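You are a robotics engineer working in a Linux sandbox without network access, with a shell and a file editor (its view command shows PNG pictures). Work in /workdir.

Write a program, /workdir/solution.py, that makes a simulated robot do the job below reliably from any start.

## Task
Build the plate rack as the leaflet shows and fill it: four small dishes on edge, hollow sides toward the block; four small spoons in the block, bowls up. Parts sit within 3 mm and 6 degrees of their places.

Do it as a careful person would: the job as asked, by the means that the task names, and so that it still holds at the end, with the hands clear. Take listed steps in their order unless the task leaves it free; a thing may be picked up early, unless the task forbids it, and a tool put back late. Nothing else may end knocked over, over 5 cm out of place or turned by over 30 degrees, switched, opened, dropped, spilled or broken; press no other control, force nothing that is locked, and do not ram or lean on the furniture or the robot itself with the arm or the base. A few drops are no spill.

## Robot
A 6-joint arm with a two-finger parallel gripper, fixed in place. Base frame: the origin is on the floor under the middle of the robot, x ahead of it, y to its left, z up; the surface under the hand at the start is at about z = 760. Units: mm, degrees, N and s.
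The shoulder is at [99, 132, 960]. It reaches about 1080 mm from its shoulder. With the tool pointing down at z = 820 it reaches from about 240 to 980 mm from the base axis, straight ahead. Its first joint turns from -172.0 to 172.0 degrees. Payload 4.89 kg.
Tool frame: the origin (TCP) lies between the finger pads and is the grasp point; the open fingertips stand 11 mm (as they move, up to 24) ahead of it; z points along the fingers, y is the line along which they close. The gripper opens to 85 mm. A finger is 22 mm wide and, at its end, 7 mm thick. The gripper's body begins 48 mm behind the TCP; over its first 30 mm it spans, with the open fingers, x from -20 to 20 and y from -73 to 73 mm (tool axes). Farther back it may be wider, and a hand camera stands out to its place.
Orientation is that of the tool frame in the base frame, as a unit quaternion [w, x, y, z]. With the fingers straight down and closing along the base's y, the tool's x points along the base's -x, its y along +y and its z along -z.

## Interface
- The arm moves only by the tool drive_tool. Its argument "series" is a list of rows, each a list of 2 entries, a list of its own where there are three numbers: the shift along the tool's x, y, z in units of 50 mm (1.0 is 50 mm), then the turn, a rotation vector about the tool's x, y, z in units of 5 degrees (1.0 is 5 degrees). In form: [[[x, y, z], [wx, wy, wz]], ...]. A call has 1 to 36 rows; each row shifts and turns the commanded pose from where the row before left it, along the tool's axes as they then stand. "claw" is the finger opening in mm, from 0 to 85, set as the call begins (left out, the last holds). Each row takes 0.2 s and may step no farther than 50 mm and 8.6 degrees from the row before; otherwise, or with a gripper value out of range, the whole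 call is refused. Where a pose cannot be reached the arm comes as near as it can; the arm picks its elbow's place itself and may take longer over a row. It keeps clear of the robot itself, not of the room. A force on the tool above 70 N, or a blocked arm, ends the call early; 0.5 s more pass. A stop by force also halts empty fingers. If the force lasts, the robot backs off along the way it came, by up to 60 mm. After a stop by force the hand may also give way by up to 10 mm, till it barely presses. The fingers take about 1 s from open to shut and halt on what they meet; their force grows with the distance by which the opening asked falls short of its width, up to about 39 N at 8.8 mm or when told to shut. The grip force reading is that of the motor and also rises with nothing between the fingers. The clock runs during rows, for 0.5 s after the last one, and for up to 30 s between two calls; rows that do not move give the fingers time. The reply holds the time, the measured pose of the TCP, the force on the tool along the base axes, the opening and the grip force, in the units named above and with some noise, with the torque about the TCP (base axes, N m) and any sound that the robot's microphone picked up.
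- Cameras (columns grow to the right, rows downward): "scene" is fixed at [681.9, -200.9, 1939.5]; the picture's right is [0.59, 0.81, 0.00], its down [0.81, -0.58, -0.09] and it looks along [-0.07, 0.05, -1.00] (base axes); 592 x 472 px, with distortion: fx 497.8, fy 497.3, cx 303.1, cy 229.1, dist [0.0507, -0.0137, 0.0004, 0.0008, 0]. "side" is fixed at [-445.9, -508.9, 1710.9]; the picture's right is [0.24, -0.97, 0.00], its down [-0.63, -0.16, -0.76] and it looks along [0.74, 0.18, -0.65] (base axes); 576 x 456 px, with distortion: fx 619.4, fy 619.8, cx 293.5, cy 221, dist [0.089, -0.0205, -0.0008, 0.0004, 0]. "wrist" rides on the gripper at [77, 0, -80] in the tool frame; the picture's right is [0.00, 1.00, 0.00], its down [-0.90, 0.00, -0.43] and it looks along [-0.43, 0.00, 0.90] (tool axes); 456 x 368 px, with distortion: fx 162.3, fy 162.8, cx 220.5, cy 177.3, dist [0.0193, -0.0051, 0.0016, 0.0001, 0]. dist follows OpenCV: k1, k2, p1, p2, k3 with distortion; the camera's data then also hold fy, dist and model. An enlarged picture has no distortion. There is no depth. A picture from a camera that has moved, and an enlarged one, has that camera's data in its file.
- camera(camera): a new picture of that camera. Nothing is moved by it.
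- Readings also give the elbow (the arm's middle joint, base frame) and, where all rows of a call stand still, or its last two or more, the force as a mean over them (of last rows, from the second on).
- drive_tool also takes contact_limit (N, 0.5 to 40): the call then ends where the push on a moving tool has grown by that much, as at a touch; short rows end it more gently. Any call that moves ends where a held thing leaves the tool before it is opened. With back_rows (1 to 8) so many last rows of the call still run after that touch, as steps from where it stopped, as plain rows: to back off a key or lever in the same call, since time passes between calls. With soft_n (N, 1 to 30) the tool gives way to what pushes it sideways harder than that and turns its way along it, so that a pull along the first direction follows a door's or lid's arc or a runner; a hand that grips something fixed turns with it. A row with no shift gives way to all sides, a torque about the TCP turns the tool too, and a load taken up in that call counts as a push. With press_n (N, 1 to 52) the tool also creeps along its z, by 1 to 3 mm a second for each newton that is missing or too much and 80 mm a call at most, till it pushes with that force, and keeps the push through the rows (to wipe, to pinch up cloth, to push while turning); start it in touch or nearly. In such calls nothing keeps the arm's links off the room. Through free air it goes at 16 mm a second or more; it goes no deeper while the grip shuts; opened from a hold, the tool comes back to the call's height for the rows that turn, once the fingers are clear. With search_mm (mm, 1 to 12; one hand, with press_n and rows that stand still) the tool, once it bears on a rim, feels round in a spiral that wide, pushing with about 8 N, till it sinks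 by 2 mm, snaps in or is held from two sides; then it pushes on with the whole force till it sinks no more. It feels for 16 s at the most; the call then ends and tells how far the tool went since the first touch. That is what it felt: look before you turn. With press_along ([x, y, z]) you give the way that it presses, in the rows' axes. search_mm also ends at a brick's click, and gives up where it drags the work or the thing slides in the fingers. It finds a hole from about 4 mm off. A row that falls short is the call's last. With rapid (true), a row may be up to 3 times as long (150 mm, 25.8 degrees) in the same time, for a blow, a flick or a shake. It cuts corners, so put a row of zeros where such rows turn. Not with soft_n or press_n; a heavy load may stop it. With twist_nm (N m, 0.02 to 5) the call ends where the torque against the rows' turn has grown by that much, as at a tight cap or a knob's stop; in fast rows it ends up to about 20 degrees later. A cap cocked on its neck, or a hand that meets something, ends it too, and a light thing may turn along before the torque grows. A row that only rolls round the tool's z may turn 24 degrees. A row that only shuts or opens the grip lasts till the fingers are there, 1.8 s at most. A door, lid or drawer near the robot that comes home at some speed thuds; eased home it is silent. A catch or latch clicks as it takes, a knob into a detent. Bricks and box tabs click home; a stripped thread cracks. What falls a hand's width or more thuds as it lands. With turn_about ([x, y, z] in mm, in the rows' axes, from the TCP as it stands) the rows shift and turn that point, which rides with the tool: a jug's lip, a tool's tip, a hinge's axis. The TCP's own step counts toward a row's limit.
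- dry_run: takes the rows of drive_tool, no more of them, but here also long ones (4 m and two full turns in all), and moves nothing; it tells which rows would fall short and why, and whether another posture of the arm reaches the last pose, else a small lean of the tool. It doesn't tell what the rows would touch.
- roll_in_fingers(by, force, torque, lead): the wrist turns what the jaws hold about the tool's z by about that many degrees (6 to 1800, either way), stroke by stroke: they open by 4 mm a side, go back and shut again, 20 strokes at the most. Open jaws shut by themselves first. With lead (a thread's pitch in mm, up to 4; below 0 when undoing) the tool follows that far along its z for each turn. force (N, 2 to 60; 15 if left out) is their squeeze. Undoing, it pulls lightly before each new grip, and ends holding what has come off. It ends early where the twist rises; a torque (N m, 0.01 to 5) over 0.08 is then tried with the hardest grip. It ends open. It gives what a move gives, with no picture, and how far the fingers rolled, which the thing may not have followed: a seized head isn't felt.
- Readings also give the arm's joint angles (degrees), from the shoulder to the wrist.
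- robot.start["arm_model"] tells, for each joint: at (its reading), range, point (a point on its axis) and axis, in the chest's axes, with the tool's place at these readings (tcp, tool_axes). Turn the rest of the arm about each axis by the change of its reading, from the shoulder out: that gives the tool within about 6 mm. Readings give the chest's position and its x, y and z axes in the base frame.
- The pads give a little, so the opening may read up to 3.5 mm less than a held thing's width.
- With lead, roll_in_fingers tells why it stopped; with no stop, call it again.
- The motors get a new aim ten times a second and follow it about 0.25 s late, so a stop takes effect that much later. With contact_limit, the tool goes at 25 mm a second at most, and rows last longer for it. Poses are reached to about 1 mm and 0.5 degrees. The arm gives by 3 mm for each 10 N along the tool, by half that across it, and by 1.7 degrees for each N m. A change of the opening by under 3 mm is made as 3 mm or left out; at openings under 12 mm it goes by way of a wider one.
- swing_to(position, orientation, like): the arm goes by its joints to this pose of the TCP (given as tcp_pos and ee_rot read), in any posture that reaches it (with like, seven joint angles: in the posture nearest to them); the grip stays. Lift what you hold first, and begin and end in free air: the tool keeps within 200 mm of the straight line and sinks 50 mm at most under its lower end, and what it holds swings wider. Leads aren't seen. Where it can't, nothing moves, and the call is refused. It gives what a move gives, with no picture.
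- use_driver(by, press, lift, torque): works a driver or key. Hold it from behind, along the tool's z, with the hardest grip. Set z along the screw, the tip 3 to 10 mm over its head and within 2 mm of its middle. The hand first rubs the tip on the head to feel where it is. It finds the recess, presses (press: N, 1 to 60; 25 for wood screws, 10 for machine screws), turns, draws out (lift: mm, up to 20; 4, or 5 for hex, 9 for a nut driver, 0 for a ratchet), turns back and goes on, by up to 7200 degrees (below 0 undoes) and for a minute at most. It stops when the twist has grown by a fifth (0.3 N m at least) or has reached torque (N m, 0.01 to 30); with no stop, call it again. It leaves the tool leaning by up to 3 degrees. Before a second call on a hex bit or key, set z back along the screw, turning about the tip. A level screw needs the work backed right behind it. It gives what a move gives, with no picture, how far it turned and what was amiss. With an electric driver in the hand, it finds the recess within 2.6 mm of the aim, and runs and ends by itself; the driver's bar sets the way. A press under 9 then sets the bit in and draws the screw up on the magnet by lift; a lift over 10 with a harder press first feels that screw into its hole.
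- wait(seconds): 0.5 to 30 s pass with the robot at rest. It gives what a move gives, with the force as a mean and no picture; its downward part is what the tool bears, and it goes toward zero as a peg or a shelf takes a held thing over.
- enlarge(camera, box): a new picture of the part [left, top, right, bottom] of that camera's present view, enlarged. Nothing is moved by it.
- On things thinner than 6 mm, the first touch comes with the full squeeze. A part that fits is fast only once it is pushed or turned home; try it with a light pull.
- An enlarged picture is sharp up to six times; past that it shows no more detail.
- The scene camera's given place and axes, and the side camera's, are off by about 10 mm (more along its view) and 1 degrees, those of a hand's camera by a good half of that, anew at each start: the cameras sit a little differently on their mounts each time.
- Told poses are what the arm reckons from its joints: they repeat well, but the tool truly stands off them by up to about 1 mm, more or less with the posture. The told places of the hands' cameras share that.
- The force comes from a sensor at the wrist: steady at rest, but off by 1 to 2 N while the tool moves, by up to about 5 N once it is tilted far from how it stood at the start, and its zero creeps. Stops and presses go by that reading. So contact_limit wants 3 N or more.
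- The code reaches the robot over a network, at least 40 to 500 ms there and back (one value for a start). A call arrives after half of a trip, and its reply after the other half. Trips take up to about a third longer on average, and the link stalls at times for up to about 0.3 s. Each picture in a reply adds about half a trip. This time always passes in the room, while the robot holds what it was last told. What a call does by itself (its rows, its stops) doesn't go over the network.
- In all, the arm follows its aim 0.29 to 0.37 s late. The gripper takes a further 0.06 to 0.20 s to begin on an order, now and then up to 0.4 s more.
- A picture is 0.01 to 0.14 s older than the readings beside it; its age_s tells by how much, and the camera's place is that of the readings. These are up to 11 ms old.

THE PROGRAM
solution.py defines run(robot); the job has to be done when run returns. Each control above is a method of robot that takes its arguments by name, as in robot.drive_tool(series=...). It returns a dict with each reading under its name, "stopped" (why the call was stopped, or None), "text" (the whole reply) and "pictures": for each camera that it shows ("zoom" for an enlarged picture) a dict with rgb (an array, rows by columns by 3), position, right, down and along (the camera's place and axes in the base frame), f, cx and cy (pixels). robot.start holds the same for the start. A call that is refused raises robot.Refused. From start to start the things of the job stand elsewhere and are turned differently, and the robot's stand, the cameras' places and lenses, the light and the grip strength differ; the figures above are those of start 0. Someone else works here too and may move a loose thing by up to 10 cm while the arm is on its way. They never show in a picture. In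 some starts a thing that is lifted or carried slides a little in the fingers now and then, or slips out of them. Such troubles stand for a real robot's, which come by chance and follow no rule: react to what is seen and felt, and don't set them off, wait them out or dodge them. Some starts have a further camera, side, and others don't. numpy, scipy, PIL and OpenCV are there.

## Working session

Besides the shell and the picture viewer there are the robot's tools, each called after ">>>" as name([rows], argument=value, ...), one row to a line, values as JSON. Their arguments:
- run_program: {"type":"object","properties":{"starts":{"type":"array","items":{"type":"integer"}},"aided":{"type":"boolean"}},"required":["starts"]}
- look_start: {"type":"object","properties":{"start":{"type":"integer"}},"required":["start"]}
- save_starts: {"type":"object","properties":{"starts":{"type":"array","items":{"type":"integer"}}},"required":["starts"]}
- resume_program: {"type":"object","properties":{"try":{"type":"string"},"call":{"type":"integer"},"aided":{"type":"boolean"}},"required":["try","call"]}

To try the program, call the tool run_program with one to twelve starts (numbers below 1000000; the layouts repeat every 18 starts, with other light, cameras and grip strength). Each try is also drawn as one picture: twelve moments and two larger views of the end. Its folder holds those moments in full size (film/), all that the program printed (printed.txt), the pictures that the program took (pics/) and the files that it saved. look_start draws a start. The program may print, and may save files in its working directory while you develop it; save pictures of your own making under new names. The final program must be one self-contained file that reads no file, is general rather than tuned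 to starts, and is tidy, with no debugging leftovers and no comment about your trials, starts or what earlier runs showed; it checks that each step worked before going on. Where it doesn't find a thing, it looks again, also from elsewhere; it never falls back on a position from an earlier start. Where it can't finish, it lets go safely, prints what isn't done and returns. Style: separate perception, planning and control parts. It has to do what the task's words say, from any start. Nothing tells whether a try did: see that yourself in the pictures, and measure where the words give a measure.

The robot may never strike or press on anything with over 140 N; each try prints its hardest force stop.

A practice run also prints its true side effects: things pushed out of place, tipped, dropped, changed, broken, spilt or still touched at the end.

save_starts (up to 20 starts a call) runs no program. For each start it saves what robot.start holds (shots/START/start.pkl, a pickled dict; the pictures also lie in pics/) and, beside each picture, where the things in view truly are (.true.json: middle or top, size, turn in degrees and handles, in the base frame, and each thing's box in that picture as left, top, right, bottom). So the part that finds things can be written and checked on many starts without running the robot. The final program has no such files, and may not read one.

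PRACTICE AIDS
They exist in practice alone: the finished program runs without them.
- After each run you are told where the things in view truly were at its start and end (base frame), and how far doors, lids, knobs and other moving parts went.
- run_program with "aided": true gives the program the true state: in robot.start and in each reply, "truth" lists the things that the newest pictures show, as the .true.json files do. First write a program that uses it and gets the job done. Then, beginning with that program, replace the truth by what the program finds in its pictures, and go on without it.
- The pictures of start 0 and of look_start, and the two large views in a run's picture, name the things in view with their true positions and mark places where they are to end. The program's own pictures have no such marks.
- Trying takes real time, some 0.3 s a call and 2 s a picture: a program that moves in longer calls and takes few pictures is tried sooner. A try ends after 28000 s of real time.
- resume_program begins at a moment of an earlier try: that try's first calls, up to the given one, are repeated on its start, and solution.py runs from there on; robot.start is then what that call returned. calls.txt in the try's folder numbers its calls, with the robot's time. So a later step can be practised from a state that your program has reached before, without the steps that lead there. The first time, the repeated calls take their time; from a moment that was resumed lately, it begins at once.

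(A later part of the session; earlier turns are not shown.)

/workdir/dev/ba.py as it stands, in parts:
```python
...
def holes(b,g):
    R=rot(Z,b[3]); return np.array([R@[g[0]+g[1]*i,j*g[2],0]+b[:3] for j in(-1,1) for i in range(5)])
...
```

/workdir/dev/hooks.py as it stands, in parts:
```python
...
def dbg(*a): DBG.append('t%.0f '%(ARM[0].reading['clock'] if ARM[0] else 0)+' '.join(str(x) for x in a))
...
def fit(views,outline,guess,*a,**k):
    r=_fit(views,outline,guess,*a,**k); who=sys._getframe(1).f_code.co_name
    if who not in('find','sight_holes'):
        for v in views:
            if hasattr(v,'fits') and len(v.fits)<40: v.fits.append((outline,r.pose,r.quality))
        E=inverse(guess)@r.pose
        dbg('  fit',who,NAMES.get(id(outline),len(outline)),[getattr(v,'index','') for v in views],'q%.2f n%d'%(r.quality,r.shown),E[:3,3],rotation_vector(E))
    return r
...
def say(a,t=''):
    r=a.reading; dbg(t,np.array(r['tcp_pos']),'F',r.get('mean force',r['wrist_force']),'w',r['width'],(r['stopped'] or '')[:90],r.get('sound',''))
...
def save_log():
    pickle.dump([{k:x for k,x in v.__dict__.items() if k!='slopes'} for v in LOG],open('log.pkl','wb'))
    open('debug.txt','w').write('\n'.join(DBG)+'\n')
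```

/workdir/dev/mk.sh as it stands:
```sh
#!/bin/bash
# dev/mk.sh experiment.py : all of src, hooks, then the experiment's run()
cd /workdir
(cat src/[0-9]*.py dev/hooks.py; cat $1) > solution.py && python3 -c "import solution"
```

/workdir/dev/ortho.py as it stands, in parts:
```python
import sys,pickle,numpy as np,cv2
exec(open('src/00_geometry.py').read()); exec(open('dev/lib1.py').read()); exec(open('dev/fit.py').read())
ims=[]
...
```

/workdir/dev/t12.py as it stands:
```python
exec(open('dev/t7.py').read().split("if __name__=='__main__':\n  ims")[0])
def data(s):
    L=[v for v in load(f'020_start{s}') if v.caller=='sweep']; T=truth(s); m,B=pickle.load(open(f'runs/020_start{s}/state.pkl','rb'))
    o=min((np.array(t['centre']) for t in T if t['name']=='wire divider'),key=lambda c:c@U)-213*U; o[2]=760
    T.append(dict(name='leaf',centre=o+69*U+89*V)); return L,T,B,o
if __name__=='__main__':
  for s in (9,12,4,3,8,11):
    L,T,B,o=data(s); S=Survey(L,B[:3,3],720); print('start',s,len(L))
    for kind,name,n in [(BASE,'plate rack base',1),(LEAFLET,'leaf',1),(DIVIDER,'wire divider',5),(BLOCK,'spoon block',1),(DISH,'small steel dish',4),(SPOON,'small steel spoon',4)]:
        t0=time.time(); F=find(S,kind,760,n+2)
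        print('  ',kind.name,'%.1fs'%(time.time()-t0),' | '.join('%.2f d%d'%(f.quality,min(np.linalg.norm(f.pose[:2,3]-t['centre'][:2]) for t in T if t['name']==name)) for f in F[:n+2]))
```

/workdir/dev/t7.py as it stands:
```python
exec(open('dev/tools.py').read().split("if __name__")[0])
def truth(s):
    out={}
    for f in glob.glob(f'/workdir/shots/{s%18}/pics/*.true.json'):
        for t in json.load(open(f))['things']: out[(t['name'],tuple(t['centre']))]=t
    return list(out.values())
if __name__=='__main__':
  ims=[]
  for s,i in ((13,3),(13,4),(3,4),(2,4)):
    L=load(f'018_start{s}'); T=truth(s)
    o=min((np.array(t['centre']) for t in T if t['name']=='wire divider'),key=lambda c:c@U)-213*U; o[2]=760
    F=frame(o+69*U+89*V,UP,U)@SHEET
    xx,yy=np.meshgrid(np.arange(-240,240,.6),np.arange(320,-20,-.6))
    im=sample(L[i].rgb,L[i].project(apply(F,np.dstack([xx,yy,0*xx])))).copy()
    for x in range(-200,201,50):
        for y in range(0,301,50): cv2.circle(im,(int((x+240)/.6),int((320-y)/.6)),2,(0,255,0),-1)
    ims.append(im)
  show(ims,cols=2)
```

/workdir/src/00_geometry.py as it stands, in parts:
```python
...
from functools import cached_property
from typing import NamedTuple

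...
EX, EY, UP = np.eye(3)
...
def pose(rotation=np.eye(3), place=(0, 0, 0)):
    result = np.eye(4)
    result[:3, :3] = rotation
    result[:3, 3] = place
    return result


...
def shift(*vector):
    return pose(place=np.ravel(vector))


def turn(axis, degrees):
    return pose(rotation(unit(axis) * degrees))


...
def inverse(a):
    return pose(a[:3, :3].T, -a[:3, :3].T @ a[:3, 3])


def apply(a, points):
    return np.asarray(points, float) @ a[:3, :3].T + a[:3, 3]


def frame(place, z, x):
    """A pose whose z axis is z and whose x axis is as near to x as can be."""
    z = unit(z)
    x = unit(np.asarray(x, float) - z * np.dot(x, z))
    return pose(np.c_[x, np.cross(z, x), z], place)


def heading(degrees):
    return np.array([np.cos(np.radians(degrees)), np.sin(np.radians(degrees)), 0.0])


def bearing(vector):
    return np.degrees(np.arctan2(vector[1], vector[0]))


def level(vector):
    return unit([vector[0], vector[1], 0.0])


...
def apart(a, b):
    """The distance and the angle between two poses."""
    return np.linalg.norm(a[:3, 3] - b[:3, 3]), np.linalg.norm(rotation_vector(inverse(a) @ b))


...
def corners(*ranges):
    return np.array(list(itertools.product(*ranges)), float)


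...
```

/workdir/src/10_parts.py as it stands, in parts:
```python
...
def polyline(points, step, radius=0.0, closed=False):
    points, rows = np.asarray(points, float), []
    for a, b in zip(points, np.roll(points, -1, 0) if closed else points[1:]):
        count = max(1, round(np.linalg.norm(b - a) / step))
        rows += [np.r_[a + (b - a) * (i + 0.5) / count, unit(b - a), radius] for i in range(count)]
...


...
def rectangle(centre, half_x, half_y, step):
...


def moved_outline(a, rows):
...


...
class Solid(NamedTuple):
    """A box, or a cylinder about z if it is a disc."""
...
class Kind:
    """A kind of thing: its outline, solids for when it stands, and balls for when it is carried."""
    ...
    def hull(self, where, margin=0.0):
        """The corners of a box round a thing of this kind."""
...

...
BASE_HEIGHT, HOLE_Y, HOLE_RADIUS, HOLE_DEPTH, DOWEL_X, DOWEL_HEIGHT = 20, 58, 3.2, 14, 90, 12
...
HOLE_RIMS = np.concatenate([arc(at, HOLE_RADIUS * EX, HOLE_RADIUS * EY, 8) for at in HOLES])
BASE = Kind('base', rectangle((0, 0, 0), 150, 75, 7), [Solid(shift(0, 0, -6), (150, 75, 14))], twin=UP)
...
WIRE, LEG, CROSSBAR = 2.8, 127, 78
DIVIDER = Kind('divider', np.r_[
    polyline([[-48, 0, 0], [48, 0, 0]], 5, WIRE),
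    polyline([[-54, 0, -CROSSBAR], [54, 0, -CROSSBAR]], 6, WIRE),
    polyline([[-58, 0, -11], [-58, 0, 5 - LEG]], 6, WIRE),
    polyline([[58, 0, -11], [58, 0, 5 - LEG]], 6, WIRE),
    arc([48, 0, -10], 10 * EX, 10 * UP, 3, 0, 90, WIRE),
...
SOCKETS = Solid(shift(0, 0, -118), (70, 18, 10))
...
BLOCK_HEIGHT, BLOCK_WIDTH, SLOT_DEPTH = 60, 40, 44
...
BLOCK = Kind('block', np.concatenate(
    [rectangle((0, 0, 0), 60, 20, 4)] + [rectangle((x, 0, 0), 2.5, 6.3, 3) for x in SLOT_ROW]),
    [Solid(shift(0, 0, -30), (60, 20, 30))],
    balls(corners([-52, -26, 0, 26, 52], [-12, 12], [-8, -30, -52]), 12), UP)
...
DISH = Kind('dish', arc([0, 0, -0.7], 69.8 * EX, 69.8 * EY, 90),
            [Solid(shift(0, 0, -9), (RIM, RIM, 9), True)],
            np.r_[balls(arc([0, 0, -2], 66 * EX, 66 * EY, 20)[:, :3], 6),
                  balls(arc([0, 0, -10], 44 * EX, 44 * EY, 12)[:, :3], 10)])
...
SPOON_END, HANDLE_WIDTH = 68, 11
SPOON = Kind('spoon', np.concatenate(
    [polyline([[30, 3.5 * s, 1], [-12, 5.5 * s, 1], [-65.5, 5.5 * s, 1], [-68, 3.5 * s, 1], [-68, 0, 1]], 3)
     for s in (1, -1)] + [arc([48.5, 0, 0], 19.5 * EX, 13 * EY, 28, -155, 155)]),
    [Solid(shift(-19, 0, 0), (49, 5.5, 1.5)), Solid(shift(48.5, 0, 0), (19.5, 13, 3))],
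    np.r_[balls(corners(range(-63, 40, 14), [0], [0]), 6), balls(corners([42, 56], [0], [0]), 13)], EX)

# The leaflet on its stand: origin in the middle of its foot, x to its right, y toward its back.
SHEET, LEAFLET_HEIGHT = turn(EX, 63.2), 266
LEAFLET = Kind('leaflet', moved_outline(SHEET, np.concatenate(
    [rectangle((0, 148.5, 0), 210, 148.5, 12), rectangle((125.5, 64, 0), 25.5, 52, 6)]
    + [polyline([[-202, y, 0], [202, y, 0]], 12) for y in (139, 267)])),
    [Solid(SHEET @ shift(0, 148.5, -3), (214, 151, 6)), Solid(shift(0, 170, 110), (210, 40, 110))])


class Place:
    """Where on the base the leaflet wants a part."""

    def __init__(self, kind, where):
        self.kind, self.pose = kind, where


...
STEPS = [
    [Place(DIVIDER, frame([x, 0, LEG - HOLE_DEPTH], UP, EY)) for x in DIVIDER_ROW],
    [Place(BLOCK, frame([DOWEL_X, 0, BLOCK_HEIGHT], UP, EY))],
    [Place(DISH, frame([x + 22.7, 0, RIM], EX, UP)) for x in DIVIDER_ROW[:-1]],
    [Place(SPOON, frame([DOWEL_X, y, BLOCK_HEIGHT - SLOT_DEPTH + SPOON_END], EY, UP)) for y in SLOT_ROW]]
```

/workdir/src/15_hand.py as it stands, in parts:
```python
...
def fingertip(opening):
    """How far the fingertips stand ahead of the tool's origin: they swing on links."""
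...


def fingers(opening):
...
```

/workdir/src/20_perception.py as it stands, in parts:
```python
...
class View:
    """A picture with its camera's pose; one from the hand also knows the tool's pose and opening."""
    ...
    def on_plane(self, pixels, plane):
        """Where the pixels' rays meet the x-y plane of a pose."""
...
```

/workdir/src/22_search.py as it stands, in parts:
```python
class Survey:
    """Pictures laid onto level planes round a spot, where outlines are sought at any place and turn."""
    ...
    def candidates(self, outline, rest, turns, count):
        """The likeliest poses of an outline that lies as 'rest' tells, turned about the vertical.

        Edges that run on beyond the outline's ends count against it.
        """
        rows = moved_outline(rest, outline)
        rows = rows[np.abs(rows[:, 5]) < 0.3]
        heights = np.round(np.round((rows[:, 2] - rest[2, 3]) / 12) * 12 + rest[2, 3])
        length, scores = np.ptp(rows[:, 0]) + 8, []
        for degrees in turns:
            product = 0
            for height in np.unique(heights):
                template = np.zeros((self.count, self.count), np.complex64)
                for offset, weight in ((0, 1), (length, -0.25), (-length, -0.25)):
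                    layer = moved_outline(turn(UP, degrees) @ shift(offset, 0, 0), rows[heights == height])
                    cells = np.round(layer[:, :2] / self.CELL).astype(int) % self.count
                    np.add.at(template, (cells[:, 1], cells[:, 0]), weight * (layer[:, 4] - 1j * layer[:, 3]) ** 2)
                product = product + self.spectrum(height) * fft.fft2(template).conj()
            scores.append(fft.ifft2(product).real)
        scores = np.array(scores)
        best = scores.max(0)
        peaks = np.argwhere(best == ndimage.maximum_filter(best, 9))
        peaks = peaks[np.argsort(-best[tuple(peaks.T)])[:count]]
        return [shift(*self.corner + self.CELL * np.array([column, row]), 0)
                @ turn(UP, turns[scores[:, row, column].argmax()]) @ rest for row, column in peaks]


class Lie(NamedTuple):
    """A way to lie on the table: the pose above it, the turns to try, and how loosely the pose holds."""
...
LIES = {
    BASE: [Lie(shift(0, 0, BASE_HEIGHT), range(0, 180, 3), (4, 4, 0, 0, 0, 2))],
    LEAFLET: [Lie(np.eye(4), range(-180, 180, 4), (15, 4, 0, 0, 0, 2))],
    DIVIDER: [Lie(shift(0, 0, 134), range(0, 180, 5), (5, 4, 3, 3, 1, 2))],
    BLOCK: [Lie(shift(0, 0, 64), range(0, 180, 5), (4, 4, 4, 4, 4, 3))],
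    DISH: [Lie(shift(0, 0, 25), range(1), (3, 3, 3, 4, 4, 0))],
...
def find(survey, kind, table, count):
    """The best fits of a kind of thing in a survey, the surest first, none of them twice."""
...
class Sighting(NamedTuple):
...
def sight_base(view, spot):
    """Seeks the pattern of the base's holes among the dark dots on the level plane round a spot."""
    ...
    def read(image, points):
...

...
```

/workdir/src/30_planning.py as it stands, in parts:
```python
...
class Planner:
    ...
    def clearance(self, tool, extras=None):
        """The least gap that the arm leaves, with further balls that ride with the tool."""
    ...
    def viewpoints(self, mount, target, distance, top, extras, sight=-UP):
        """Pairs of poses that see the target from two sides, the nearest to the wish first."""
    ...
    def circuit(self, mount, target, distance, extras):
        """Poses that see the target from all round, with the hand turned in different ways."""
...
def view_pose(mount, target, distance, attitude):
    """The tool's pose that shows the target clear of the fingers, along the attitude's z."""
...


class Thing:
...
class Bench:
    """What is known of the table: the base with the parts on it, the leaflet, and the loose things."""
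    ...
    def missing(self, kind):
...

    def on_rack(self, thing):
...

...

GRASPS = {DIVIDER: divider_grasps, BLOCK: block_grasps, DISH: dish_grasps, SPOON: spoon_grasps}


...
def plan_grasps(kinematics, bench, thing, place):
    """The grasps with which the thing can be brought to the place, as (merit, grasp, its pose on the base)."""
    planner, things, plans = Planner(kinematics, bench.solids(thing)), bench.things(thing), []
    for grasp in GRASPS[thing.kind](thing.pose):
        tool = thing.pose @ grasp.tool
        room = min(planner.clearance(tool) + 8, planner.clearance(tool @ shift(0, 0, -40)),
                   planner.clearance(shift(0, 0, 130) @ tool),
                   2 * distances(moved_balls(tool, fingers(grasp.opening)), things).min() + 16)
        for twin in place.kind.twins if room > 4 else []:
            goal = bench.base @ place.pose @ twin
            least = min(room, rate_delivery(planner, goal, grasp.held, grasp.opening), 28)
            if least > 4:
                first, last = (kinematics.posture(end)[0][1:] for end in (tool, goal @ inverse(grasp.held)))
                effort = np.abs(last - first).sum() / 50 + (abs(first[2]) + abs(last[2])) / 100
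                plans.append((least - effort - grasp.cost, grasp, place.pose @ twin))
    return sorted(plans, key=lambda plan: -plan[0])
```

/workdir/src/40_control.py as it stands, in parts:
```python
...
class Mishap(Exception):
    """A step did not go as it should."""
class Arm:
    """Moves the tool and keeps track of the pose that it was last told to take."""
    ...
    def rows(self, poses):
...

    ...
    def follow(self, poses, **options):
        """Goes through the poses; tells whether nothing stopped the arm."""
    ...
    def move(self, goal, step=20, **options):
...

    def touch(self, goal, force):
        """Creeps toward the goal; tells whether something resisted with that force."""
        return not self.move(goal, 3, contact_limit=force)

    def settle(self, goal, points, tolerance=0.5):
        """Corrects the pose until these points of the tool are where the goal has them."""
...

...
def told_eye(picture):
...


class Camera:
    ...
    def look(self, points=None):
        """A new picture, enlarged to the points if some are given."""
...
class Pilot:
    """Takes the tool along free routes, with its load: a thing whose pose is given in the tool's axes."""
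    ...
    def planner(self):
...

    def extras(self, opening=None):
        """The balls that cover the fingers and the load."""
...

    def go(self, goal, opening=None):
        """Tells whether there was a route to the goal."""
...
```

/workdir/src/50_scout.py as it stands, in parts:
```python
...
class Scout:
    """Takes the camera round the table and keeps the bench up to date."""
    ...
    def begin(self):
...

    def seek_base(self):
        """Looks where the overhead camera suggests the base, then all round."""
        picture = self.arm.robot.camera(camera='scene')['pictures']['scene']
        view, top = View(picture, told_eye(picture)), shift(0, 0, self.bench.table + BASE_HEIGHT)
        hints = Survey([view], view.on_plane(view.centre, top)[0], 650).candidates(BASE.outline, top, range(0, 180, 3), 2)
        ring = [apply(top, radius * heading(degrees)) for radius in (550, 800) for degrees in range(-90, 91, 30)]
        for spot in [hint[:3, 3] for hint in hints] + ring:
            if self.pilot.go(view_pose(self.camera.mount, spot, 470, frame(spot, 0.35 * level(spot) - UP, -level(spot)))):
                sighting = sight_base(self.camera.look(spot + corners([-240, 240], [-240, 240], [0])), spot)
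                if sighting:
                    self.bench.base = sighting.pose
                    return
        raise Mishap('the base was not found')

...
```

View /workdir/pics/a.png

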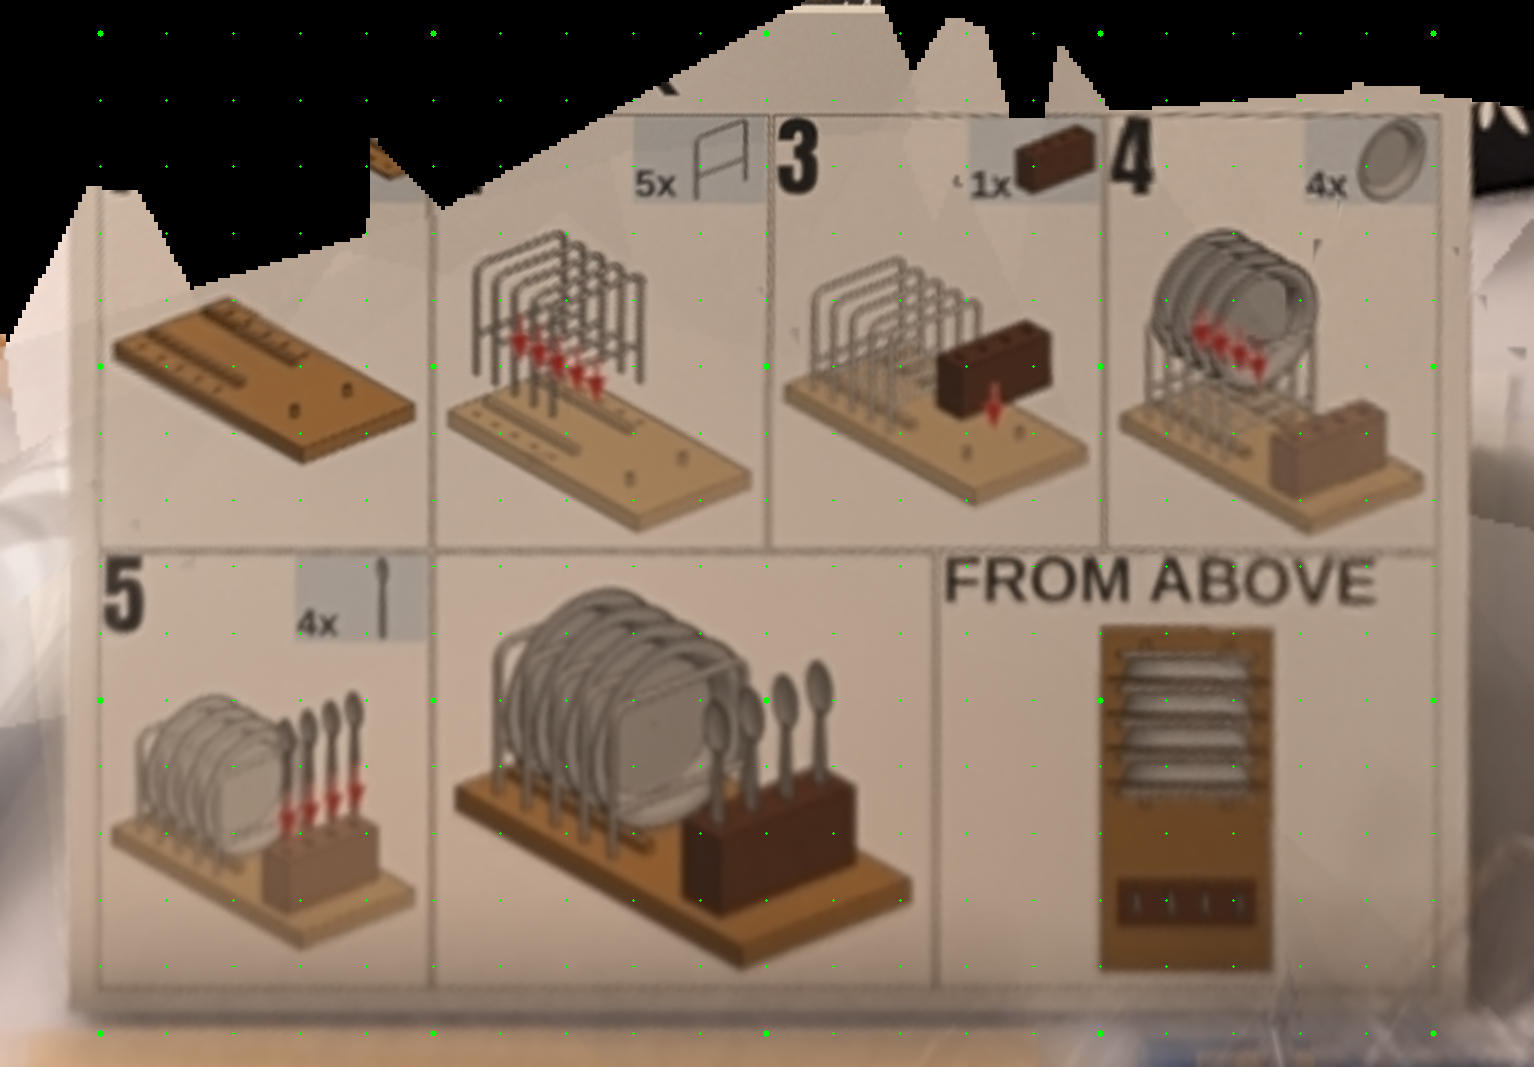

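```bash
cd /workdir; python3 - <<'E'
p='src/10_parts.py'; s=open(p).read()
a=s.index("# The leaflet on its stand"); b=s.index("class Place:")
s=s[:a]+'''# The leaflet on its stand: origin in the middle of its foot, x to its right, y toward its back.
# Its outline is the boldest of its print: the base in the plan view and in the six pictures.
SHEET, LEAFLET_HEIGHT = turn(EX, 60), 266
PICTURED_BASES = ((-138.5, 171, 1), (-38, 150.5, 1), (63, 158, 1), (163.5, 149.5, 1), (-139, 25, 1), (-7.5, 19, 1.5))
LEAFLET = Kind('leaflet', moved_outline(SHEET, np.concatenate(
    [rectangle((126, 70.3, 0), 25.8, 51.6, 6)]
    + [polyline([x, y, 0] + size * np.array([[-57.7, 33, 0], [0, 0, 0], [33.5, 14.2, 0]]), 6)
       for x, y, size in PICTURED_BASES])),
    [Solid(SHEET @ shift(0, 154, -3), (214, 154, 6)), Solid(shift(0, 170, 110), (210, 40, 110))])


'''+s[b:]
open(p,'w').write(s)
p='src/22_search.py'; s=open(p).read()
s=s.replace("rows[np.abs(rows[:, 5]) < 0.3]","rows[np.abs(rows[:, 5]) < 0.9]")
s=s.replace("Lie(np.eye(4), range(-180, 180, 4), (15, 4, 0, 0, 0, 2))","Lie(np.eye(4), range(0, 360, 3), (5, 5, 0, 0, 0, 2))")
open(p,'w').write(s)
E
cat > dev/t13.py <<'E'
exec(open('dev/t12.py').read().split("\nif __name__=='__main__':\n  for")[0])
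for s in (9,12,4,3,8,11):
    L,T,B,o=data(s); t0=time.time(); F=find(Survey(L,B[:3,3],400),LEAFLET,760,1)
    print(s,'%.1fs'%(time.time()-t0),' | '.join('%.2f u%.0f v%.0f y%.1f'%(f.quality,(f.pose[:3,3]-o)@U,(f.pose[:3,3]-o)@V,bearing(f.pose[:3,0])) for f in F[:3]))
E
python3 dev/t13.py
```

```text
9 3.6s 0.75 u73 v85 y-135.1 | 0.31 u-83 v90 y46.7 | 0.24 u93 v-65 y-131.0
12 3.1s 0.84 u46 v89 y-134.8 | 0.23 u224 v-204 y-134.2 | 0.21 u91 v-98 y62.6
4 3.3s 0.79 u69 v85 y-134.7 | 0.37 u-119 v86 y47.8 | 0.25 u-110 v-63 y45.6
3 3.4s 0.84 u69 v85 y-134.7 | 0.25 u183 v73 y-130.1 | 0.21 u186 v-203 y-133.4
8 3.4s 0.83 u41 v87 y-135.0 | 0.27 u239 v-206 y-134.1 | 0.19 u134 v-208 y-133.2
11 3.6s 0.86 u68 v84 y-134.7 | 0.22 u-89 v89 y40.3 | 0.20 u-104 v-69 y44.9
```

```bash
cd /workdir; python3 - <<'E'
p='src/50_scout.py'; s=open(p).read()
a=s.index("    def seek_base(")
s=s[:a]+'''    def overlook(self, spot, half):
        """A picture from high above of the square round a spot, or None if the arm can't get there."""
        for lean in (0.15, 0.35, 0.55, 0.75):
            attitude = frame(spot, lean * level(spot) - UP, -level(spot))
            tool = view_pose(self.camera.mount, spot, 480 * np.hypot(1, lean), attitude)
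            if self.pilot.planner.clearance(tool) > 22 and self.pilot.go(tool, 85):
                return self.camera.look(apply(frame(spot, UP, level(spot)), corners([-half, half], [-half, half], [0])))
        return None

    def seek_base(self):
        """Looks where the overhead camera suggests the base, then all round."""
        picture = self.arm.robot.camera(camera='scene')['pictures']['scene']
        view, top = View(picture, told_eye(picture)), shift(0, 0, self.bench.table + BASE_HEIGHT)
        hints = Survey([view], view.on_plane(view.centre, top)[0], 650).candidates(BASE.outline, top, range(0, 180, 3), 2)
        ring = [apply(top, radius * heading(degrees)) for radius in (550, 800) for degrees in range(-90, 91, 30)]
        for spot in [hint[:3, 3] for hint in hints] + ring:
            view = self.overlook(spot, 240)
            sighting = view and sight_base(view, spot)
            if sighting:
                self.bench.base = sighting.pose
                return
        raise Mishap('the base was not found')

    def calibrate(self, distance):
        """Measures the camera's mount and the base's pose together, on the base's holes."""
        bench = self.bench
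        for _ in range(4):
            sightings = []
            for tool in self.pilot.planner.circuit(self.camera.mount, bench.base[:3, 3], distance, self.pilot.extras()):
                if self.pilot.go(tool):
                    sighting = sight_base(self.camera.look(BASE.hull(bench.base, distance / 10)), bench.base[:3, 3])
                    if sighting:
                        bench.base = sighting.pose
                        sightings.append(sighting)
            if len(sightings) < 4:
                self.seek_base()
                continue
            mount, base, error = calibrate(sightings, bench.base)
            if error < distance / 300:
                self.camera.mount, bench.base, bench.table = mount, base, base[2, 3] - BASE_HEIGHT
                return
        raise Mishap('the hand camera could not be measured')

    def sweep(self, further, count):
        """Pictures along an arc round the robot that runs so much further out than the base."""
        middle = self.bench.base[:3, 3]
        radius = np.hypot(*middle[:2]) + further
        angles = bearing(middle) + np.degrees(170 / radius) * np.arange(-count, count + 1)
        if bearing(self.arm.aim[:3, 3]) > bearing(middle):
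            angles = angles[::-1]
        views = [self.overlook(radius * heading(degrees) + middle[2] * UP, 230) for degrees in angles]
        return [view for view in views if view]

    def survey(self):
        """Finds the leaflet and all parts that are not on the rack; looks on while some are missing."""
        bench, views = self.bench, self.sweep(0, 3)
        for further, count in ((260, 3), (-130, 3), (130, 5)):
            views += self.sweep(further, count)
            if bench.leaflet is None:
                found = find(Survey(views, bench.base[:3, 3], 400), LEAFLET, bench.table, 1)
                bench.leaflet = next((result.pose for result in found if result.quality > 0.45), None)
            survey, bench.loose = Survey(views, bench.base[:3, 3], 720), []
            for kind in HANDLING:
                wanted = bench.missing(kind)
                found = find(survey, kind, bench.table, wanted + 2) if wanted else []
                things = [Thing(kind, result.pose) for result in found if result.quality > 0.45]
                bench.loose += [thing for thing in things if not bench.on_rack(thing)][:wanted]
            if bench.leaflet is not None and len(bench.loose) == sum(map(bench.missing, HANDLING)):
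                return

    def views_of(self, points, distance, opening=None):
        """Two near pictures of the points, from different sides."""
        target = points.mean(0)
        pairs = self.pilot.planner.viewpoints(self.camera.mount, target, distance, -level(target), self.pilot.extras(opening))
        for pair in itertools.islice(pairs, 8):
            pair.sort(key=lambda tool: apart(tool, self.arm.aim)[0])
            views = [self.camera.look(points) for tool in pair if self.pilot.go(tool, opening)]
            if len(views) == 2:
                return views
        raise Mishap('no way was found to a near view')

    def inspect(self, thing):
        """Measures a loose thing from near by."""
        views = self.views_of(thing.kind.hull(thing.pose, 12), 220, 20)
        result = fit(views, thing.kind.outline, thing.pose, LIES[thing.kind][0].spread)
        if result.quality < 0.35:
            raise Mishap(f'a {thing.kind.name} is not where it was seen')
        thing.pose = result.pose

    def confirm(self, thing):
        """Checks from where the hand is that the thing has stayed in its place."""
        view = self.camera.look(thing.kind.hull(thing.pose, 8))
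        if fit([view], thing.kind.outline, thing.pose, (1, 1, 1, 0.5, 0.5, 0.5), (4, 2), 0.7).quality < 0.2:
            raise Mishap(f'a {thing.kind.name} has moved')

    def check_base(self):
        bench = self.bench
        view = self.camera.look(BASE.hull(bench.base, 10))
        result = fit([view], np.r_[BASE.outline, HOLE_RIMS], bench.base, (3, 3, 0, 0, 0, 1))
        if result.quality < 0.2:
            raise Mishap('the base has moved')

    def check_load(self):
        """Measures how the load sits in the fingers."""
        load = self.pilot.load
        view = self.camera.look(load.kind.hull(self.arm.tool @ load.pose, 10))
        about = view.tool @ shift(0, 0, 12)
        result = fit([view], load.kind.outline, view.tool @ load.pose, HANDLING[load.kind].play, about=about)
        if result.quality > 0.4 and load.kind is not DISH:
            load.pose = inverse(view.tool) @ result.pose

    def check_part(self, kind, where):
        view = self.camera.look(kind.hull(where, 10))
        fit([view], kind.outline, where, (2, 2, 2, 2, 2, 1))
'''
open(p,'w').write(s)

p='src/30_planning.py'; s=open(p).read()
s=s.replace('''GRASPS = {DIVIDER: divider_grasps, BLOCK: block_grasps, DISH: dish_grasps, SPOON: spoon_grasps}
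''','''class Handling(NamedTuple):
    """How a kind of part is taken and set down."""
    grasps: Callable
    width: float        # the opening at which the fingers hold it
    play: tuple         # how far it may sit off in the fingers, in the tool's axes
    hover: float        # the height above its place at which it is clear of the rack
    way_in: tuple       # steps from there to just over its seat: along the base, and up
    short: float        # how far above its place the hand has to stop
    slack: float        # how much higher still it may be let go
    release: float      # the opening that lets it go


HANDLING = {
    DIVIDER: Handling(divider_grasps, 2 * WIRE, (2, 0.3, 1, 2, 1, 0.2), 140, ((0, HOLE_DEPTH + 4),), -3, 7, 14),
    BLOCK: Handling(block_grasps, BLOCK_WIDTH, (2, 0.3, 1, 0.3, 2, 0.2), 40, ((0, DOWEL_HEIGHT + 4),), -3, 4.5, 60),
    DISH: Handling(dish_grasps, 2.2, (2, 0.3, 2, 1, 2, 0.5), 130, ((-6.7, 130), (-6.7, 108.5), (3.8, 108), (3.3, 6), (0, 4)), -4, 7, 12.5),
    SPOON: Handling(spoon_grasps, HANDLE_WIDTH, (1, 0.3, 1, 0.3, 2, 0.3), 70, ((0, SLOT_DEPTH + 4),), 4, 6, 19)}
''')
s=s.replace("for grasp in GRASPS[thing.kind](thing.pose):","for grasp in HANDLING[thing.kind].grasps(thing.pose):")
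open(p,'w').write(s)
p='src/00_geometry.py'; s=open(p).read()
s=s.replace("from typing import NamedTuple","from typing import Callable, NamedTuple")
open(p,'w').write(s)

p='src/40_control.py'; s=open(p).read()
s=s.replace('''    def touch(self, goal, force):
        """Creeps toward the goal; tells whether something resisted with that force."""
        return not self.move(goal, 3, contact_limit=force)
''','''    def creep(self, goal, near=1.5):
        """Feels its way toward the goal; tells whether it came that near to it."""
        for force in (4, 8):
            arrived = self.move(goal, 3, contact_limit=force)
            if arrived or apart(self.tool, goal)[0] < near:
                break
        self.follow([self.aim])
        return apart(self.tool, goal)[0] < near + arrived
''')
open(p,'w').write(s)
E
cat > src/60_build.py <<'E'


# ----------------------------------------------------------------------------------------
# The job: building
# ----------------------------------------------------------------------------------------


class Builder:
    """Works through the leaflet's steps."""

    def __init__(self, robot):
        self.arm, self.bench = Arm(robot), Bench()
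        self.pilot = Pilot(self.arm, self.bench)
        self.scout = Scout(self.pilot)

    def build(self):
        self.scout.begin()
        for step in STEPS:
            for place in self.ordered(step):
                self.fill(place)

    def ordered(self, step):
        """Spoons go in from the robot's side, so the farthest slot comes first."""
        if step[0].kind is not SPOON:
            return step
        return sorted(step, key=lambda place: -np.linalg.norm((self.bench.base @ place.pose)[:2, 3]))

    def fill(self, place):
        seat = self.pick(place)
        self.deliver(seat)
        self.release(place, seat)

    def choose(self, place):
        """The loose thing that is best taken for the place."""
        merits = {}
        for thing in self.bench.loose:
            plans = plan_grasps(self.pilot.kinematics, self.bench, thing, place) if thing.kind is place.kind else []
            if plans:
                merits[thing] = plans[0][0] - apart(thing.pose, self.bench.base)[0] / 20
        if not merits:
            raise Mishap(f'no {place.kind.name} can be taken')
        return max(merits, key=merits.get)

    def pick(self, place):
        """Takes a part for the place; gives the pose on the base that it is to get."""
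        arm, thing = self.arm, self.choose(place)
        self.scout.inspect(thing)
        for _, grasp, seat in plan_grasps(self.pilot.kinematics, self.bench, thing, place)[:8]:
            tool = thing.pose @ grasp.tool
            if self.pilot.go(tool @ shift(0, 0, -40), grasp.opening):
                break
        else:
            raise Mishap(f'no way was found to a {thing.kind.name}')
        self.scout.confirm(thing)
        near = tool @ shift(0, 0, -fingertip(grasp.opening) - 4)
        arm.move(near, 8)
        arm.settle(near, [[0, 0, fingertip(grasp.opening)]])
        if not arm.creep(tool, 3):
            raise Mishap(f'the fingers met something beside a {thing.kind.name}')
        arm.grip(0)
        held = shift((inverse(arm.tool) @ tool)[:3, 3] * [1, 0, 1]) @ grasp.held
        self.pilot.load = Thing(thing.kind, held)
        self.bench.loose.remove(thing)
        if thing.kind is DIVIDER:
            self.bench.fixtures.append(SOCKETS._replace(pose=thing.pose @ SOCKETS.pose))
        arm.move(shift(0, 0, 40) @ arm.aim, 5)
        if thing.kind in (DISH, BLOCK):
            arm.move(shift(0, 0, 90) @ arm.aim, 15)
        if abs(arm.opening - HANDLING[thing.kind].width) > 1.5:
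            raise Mishap(f'the fingers do not hold the {thing.kind.name} as they should')
        return seat

    def carrying(self, seat, along, up):
        """The tool's pose that holds the load so far from its seat."""
        return self.bench.base @ shift(along, 0, up) @ seat @ inverse(self.pilot.load.pose)

    def deliver(self, seat):
        arm, load = self.arm, self.pilot.load
        handling = HANDLING[load.kind]
        along, up = handling.way_in[0]
        if not self.pilot.go(self.carrying(seat, along, handling.hover)):
            raise Mishap(f'no way was found to carry the {load.kind.name}')
        if handling.hover > up + 60:
            self.scout.check_load()
            arm.move(self.carrying(seat, along, up + 10), 12, contact_limit=8)
        self.scout.check_base()
        self.scout.check_load()
        for along, up in handling.way_in:
            if not arm.creep(self.carrying(seat, along, up), 3):
                raise Mishap(f'the {load.kind.name} met something on its way in')
        foot = load.kind.hull(load.pose)
        foot = foot[np.argsort(apply(arm.tool, foot)[:, 2])[:4]]
        for dx, dy in ((0, 0), (1.5, 0), (-1.5, 0), (0, 1.5), (0, -1.5)):
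            aside = shift(self.bench.base[:3, :3] @ [dx, dy, 0])
            arm.move(aside @ self.carrying(seat, along, up), 6)
            arm.settle(aside @ self.carrying(seat, along, up), foot)
            if arm.creep(aside @ self.carrying(seat, 0, handling.short), handling.slack):
                return
        raise Mishap(f'the {load.kind.name} does not go in')

    def release(self, place, seat):
        self.arm.grip(HANDLING[place.kind].release)
        self.pilot.load, self.bench.built[place] = None, seat
        self.arm.move(self.arm.aim @ shift(0, 0, -45), 9)
        self.scout.check_part(place.kind, self.bench.base @ seat)


def run(robot):
    try:
        Builder(robot).build()
    except Mishap as mishap:
        print('Not done:', mishap)
E
cat >> dev/hooks.py <<'E'
_creep=Arm.creep
def creep(self,goal,*a,**k):
    r=_creep(self,goal,*a,**k); dbg('  creep',r,self.tool[:3,3]-goal[:3,3],'F',self.reading['wrist_force']); return r
Arm.creep=creep
_grip=Arm.grip
def grip(self,o): _grip(self,o); say(self,'grip %g'%o)
Arm.grip=grip
for _n in ('pick','deliver','release'):
    def _wrap(f,n):
        def g(self,*a,**k):
            dbg('==',n,getattr(getattr(a[0],'kind',None),'name',''),'w',self.arm.opening); return f(self,*a,**k)
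        return g
    setattr(Builder,_n,_wrap(getattr(Builder,_n),_n))
_run=run
def run(robot):
    try: _run(robot)
    finally: save_log()
E
echo > dev/none.py; dev/mk.sh dev/none.py
```

```text
(no output)
```

>>> run_program(starts=[9,12,3])

```text
start 9: the program ran to its end; ended at 688 s after 452 calls; force stops 0; side effects: rack plate is still touched; picture: runs/021_start9/film.png
truly, at the start (base frame, mm): plate rack base middle [686.0, -304.0, 776.0], turned -135.0 degrees; wire divider middle [535.0, -455.0, 833.0], turned -135.0 degrees; wire divider middle [512.0, -478.0, 833.0], turned -135.0 degrees; wire divider middle [490.0, -500.0, 833.0], turned -135.0 degrees; wire divider middle [467.0, -523.0, 833.0], turned -135.0 degrees; wire divider middle [444.0, -545.0, 833.0], turned -135.0 degrees; small steel dish middle [912.0, 56.0, 777.0], turned 50.0 degrees; small steel dish middle [806.0, -71.0, 777.0], turned 50.0 degrees; small steel dish middle [1120.0, -12.0, 776.0], turned 9.0 degrees; small steel dish middle [933.0, -178.0, 777.0], turned 50.0 degrees; spoon block middle [622.0, -162.0, 790.0], turned 96.0 degrees; small steel spoon middle [389.0, -535.0, 778.0], turned -135.0 degrees; small steel spoon middle [366.0, -557.0, 778.0], turned -135.0 degrees; small steel spoon middle [344.0, -580.0, 778.0], turned -135.0 degrees; small steel spoon middle [321.0, -603.0, 778.0], turned -135.0 degrees
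truly, at the end (base frame, mm): plate rack base middle [686.0, -304.0, 776.0], turned -135.0 degrees; wire divider middle [777.0, -214.0, 831.0], turned -135.0 degrees; wire divider middle [755.0, -235.0, 831.0], turned -135.0 degrees; wire divider middle [730.0, -260.0, 831.0], turned -135.0 degrees; wire divider middle [711.0, -279.0, 831.0], turned -135.0 degrees; wire divider middle [689.0, -300.0, 831.0], turned -135.0 degrees; small steel dish middle [910.0, 76.0, 865.0], turned 42.0 degrees; small steel dish middle [768.0, -223.0, 849.0], turned -41.0 degrees; small steel dish middle [1120.0, -11.0, 776.0], turned 9.0 degrees; small steel dish middle [746.0, -244.0, 849.0], turned -45.0 degrees; spoon block middle [622.0, -367.0, 810.0], turned 45.0 degrees; small steel spoon middle [389.0, -535.0, 778.0], turned -135.0 degrees; small steel spoon middle [366.0, -557.0, 778.0], turned -135.0 degrees; small steel spoon middle [344.0, -580.0, 778.0], turned -135.0 degrees; small steel spoon middle [321.0, -603.0, 778.0], turned -135.0 degrees; large blue board middle [923.0, -61.0, 764.0], turned -130.0 degrees
Not done: no way was found to carry the dish

start 12: the program ran to its end; ended at 335 s after 200 calls; force stops 0; side effects: none; picture: runs/021_start12/film.png
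truly, at the start (base frame, mm): plate rack base middle [452.0, -272.0, 776.0], turned -130.0 degrees; wire divider middle [323.0, -455.0, 833.0], turned -135.0 degrees; wire divider middle [300.0, -478.0, 833.0], turned -135.0 degrees; wire divider middle [278.0, -500.0, 833.0], turned -135.0 degrees; wire divider middle [255.0, -523.0, 833.0], turned -135.0 degrees; wire divider middle [232.0, -545.0, 833.0], turned -135.0 degrees; small steel dish middle [767.0, 39.0, 777.0], turned 44.0 degrees; small steel dish middle [647.0, -76.0, 777.0], turned 44.0 degrees; small steel dish middle [890.0, -91.0, 777.0], turned 44.0 degrees; small steel dish middle [762.0, -195.0, 777.0], turned 44.0 degrees; spoon block middle [216.0, -383.0, 798.0], turned -36.0 degrees; small steel spoon middle [177.0, -535.0, 778.0], turned -135.0 degrees; small steel spoon middle [154.0, -557.0, 778.0], turned -135.0 degrees; small steel spoon middle [132.0, -580.0, 778.0], turned -135.0 degrees; small steel spoon middle [109.0, -603.0, 778.0], turned -135.0 degrees; small blue board middle [209.0, -513.0, 771.0], turned -135.0 degrees
truly, at the end (base frame, mm): plate rack base middle [452.0, -272.0, 776.0], turned -130.0 degrees; wire divider middle [329.0, -448.0, 833.0], turned -135.0 degrees; wire divider middle [495.0, -208.0, 790.0], turned 99.0 degrees; wire divider middle [466.0, -254.0, 792.0], turned -120.0 degrees; wire divider middle [514.0, -198.0, 831.0], turned -130.0 degrees; wire divider middle [232.0, -546.0, 833.0], turned -135.0 degrees; small steel dish middle [767.0, 39.0, 777.0], turned 44.0 degrees; small steel dish middle [647.0, -76.0, 777.0], turned 44.0 degrees; small steel dish middle [890.0, -91.0, 777.0], turned 44.0 degrees; small steel dish middle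 [762.0, -195.0, 777.0], turned 44.0 degrees; spoon block middle [216.0, -383.0, 798.0], turned -36.0 degrees; small steel spoon middle [177.0, -535.0, 778.0], turned -135.0 degrees; small steel spoon middle [154.0, -557.0, 778.0], turned -135.0 degrees; small steel spoon middle [132.0, -580.0, 778.0], turned -135.0 degrees; small steel spoon middle [109.0, -602.0, 778.0], turned -135.0 degrees; lid middle [138.0, -852.0, 997.0], turned 45.0 degrees
Not done: a divider is not where it was seen

start 3: the program ran to its end; ended at 645 s after 367 calls; force stops 0; side effects: rack plate is still touched; picture: runs/021_start3/film.png
truly, at the start (base frame, mm): plate rack base middle [544.0, -233.0, 776.0], turned -135.0 degrees; wire divider middle [394.0, -384.0, 833.0], turned -135.0 degrees; wire divider middle [371.0, -407.0, 833.0], turned -135.0 degrees; wire divider middle [348.0, -429.0, 833.0], turned -135.0 degrees; wire divider middle [326.0, -452.0, 833.0], turned -135.0 degrees; wire divider middle [303.0, -475.0, 833.0], turned -135.0 degrees; small steel dish middle [811.0, 118.0, 777.0], turned 46.0 degrees; small steel dish middle [696.0, -1.0, 777.0], turned 46.0 degrees; small steel dish middle [986.0, -35.0, 777.0], turned -113.0 degrees; small steel dish middle [838.0, -145.0, 777.0], turned 53.0 degrees; spoon block middle [342.0, -253.0, 796.0], turned -66.0 degrees; small steel spoon middle [248.0, -464.0, 778.0], turned -135.0 degrees; small steel spoon middle [225.0, -487.0, 778.0], turned -135.0 degrees; small steel spoon middle [202.0, -509.0, 778.0], turned -135.0 degrees; small steel spoon middle [180.0, -532.0, 778.0], turned -135.0 degrees; plate rack leaflet middle [626.0, -413.0, 893.0], turned -135.0 degrees
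truly, at the end (base frame, mm): plate rack base middle [545.0, -233.0, 776.0], turned -135.0 degrees; wire divider middle [633.0, -145.0, 831.0], turned -135.0 degrees; wire divider middle [612.0, -166.0, 831.0], turned -135.0 degrees; wire divider middle [591.0, -187.0, 831.0], turned -135.0 degrees; wire divider middle [571.0, -206.0, 831.0], turned -135.0 degrees; wire divider middle [548.0, -229.0, 831.0], turned -135.0 degrees; small steel dish middle [811.0, 118.0, 777.0], turned 46.0 degrees; small steel dish middle [623.0, -154.0, 850.0], turned -46.0 degrees; small steel dish middle [986.0, -35.0, 777.0], turned -113.0 degrees; small steel dish middle [838.0, -145.0, 777.0], turned 53.0 degrees; spoon block middle [481.0, -297.0, 810.0], turned -135.0 degrees; small steel spoon middle [248.0, -464.0, 778.0], turned -135.0 degrees; small steel spoon middle [225.0, -487.0, 778.0], turned -135.0 degrees; small steel spoon middle [202.0, -509.0, 778.0], turned -135.0 degrees; small steel spoon middle [180.0, -532.0, 778.0], turned -135.0 degrees; plate rack leaflet middle [626.0, -413.0, 893.0], turned -135.0 degrees
Not done: the dish does not go in
```

```bash
cd /workdir; sed -i 's/stopped in row [0-9]*: the force on the tool changed by as much as was asked.*/force/' runs/021_*/debug.txt; cut -c1-200 runs/021_start12/debug.txt
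```

```text
t43 calibrated [10, 10, 10, 10, 10] [ 1.09 -3.2  14.77] [ 0.67 -0.27 -0.04] base [ 451.92 -271.43  780.33] -130.02 err 0.25
t96   find leaflet 4.3s 0.78(504,-400,760) 0.20(381,-255,760)
t96   find divider 2.2s 0.69(155,-898,894) 0.57(299,-478,891) 0.57(276,-500,893) 0.56(109,-836,894) 0.56(257,-519,896) 0.55(231,-547,893) 0.53(320,-454,892) 0.42(216,-531,894)
t96   find block 1.6s 0.71(215,-382,827) 0.38(265,-508,821) 0.37(311,-462,829) 0.37(87,-553,820)
t96   find dish 1.7s 0.74(889,-89,784) 0.68(765,40,785) 0.66(761,-193,785) 0.66(646,-75,785) 0.31(588,-800,785) 0.31(228,-550,780) 0.30(323,-453,783)
t96   find spoon 2.3s 0.66(177,-534,781) 0.66(154,-557,781) 0.65(132,-580,780) 0.65(109,-603,778) 0.49(82,-577,778) 0.47(435,-166,782) 0.46(112,-561,780)
t142 calibrated [10, 10, 10, 10, 10] [ 1.13 -3.28 13.99] [ 0.58 -0.48  0.49] base [ 451.77 -271.52  780.51] -130.58 err 0.20
t142 == pick divider w 85.3
t155   fit inspect divider [25, 26] q0.57 n158 [-0.64  1.11  3.06] [-0.24  0.44 -0.2 ]
t159   fit confirm divider [27] q0.65 n65 [1.11 0.11 0.19] [-0.17 -0.14  0.21]
t171   creep True [0.49 0.31 0.41] F [0.4, -0.8, 0.6]
t173 grip 0 [ 300.6 -478.4  900.8] F [0.36, -0.68, 0.58] w 5.4  
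t176 == deliver  w 5.4
t180   fit check_load divider [28] q0.20 n43 [-0.85  0.03  0.05] [-0.38  0.2   0.05]
t186   fit check_base 208 [29] q0.68 n204 [ 0.04 -0.73  0.  ] [ 0.    0.   -0.02]
t186   fit check_load divider [30] q0.20 n43 [-1.35 -0.13  0.01] [-0.37  0.28  0.05]
t189   creep True [0.41 0.1  0.61] F [0.4, -0.8, 0.5]
t199   creep True [-0.69 -0.1   0.21] F [0.7, -0.4, -0.4]
t199 == release divider w 5.4
t202 grip 14 [ 534.  -175.1  896.9] F [0.82, -0.49, 0.66] w 13.9  
t204   fit check_part divider [31] q0.11 n65 [1.83 0.19 0.2 ] [-1.64  0.05  0.23]
t204 == pick divider w 13.9
t214   fit inspect divider [32, 33] q0.59 n158 [-1.52  6.8  -2.29] [-5.13 -0.11  0.41]
t218   fit confirm divider [34] q0.66 n67 [0.93 0.5  0.03] [-0.2  -0.17  0.16]
t224   creep True [0.41 0.73 0.23] F [0.8, -0.1, 0.9]
t226 grip 0 [ 255.  -524.3  900.8] F [0.36, -0.22, 0.67] w 5.4  
t229 == deliver  w 5.4
t236   fit check_load divider [35] q0.63 n45 [0.45 0.03 0.01] [ 0.45 -0.07 -0.01]
t242   fit check_base 208 [36] q0.63 n204 [ 0.12 -0.53  0.  ] [ 0.    0.   -0.01]
t242   fit check_load divider [37] q0.62 n45 [-0.13 -0.06 -0.03] [-0.27 -0.39 -0.24]
t246   creep True [-0.21  0.55  0.18] F [0.7, -0.2, -0.4]
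t254   stop {'contact_limit': 4} [ 515.8 -198.7  912.4] F [0.5, -0.6, -0.3] w 5.4 force
t257   creep True [-0.31 -0.25  2.08] F [0.5, -0.7, 3.4]
t257 == release divider w 5.4
t260 grip 14 [ 515.2 -198.4  897.2] F [0.7, -0.43, 0.83] w 13.9  
t262   fit check_part divider [38] q0.63 n68 [0.29 2.59 0.23] [-1.62 -0.4  -0.22]
t262 == pick divider w 13.9
t271   fit inspect divider [39, 40] q0.60 n158 [-1.62  2.16  1.23] [-0.73  0.07 -1.08]
t276   fit confirm divider [41] q0.67 n67 [0.82 0.07 0.15] [-0.07 -0.15  0.12]
t287   creep True [-0.32 -0.    0.84] F [0.7, -0.4, 1.0]
t289 grip 0 [ 276.5 -501.9  901.1] F [0.55, -0.56, 1.07] w 5.4  
t292 == deliver  w 5.4
t296   fit check_load divider [42] q0.19 n44 [0.26 0.02 0.03] [-0.86 -0.02 -0.02]
t302   fit check_base 208 [43] q0.65 n203 [ 0.15 -0.26  0.  ] [ 0.  0. -0.]
t302   fit check_load divider [44] q0.26 n43 [-0.54  0.04  0.07] [-0.97  0.02 -0.03]
t305   creep True [-0.68  0.66  0.95] F [0.8, -1.0, 0.1]
t316   creep True [-0.18 -0.34  0.25] F [0.3, -1.1, -0.1]
t316 == release divider w 5.4
t319 grip 14 [ 495.2 -220.7  897.1] F [0.45, -1.16, 0.59] w 13.9  
t320   fit check_part divider [45] q0.16 n67 [ 1.47 -0.72 -0.37] [-0.48 -1.36  0.12]
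t320 == pick divider w 13.9
t335   fit inspect divider [46, 47] q0.03 n158 [ 1.13 -1.04 -0.93] [-0.01 -0.06 -0.21]
```

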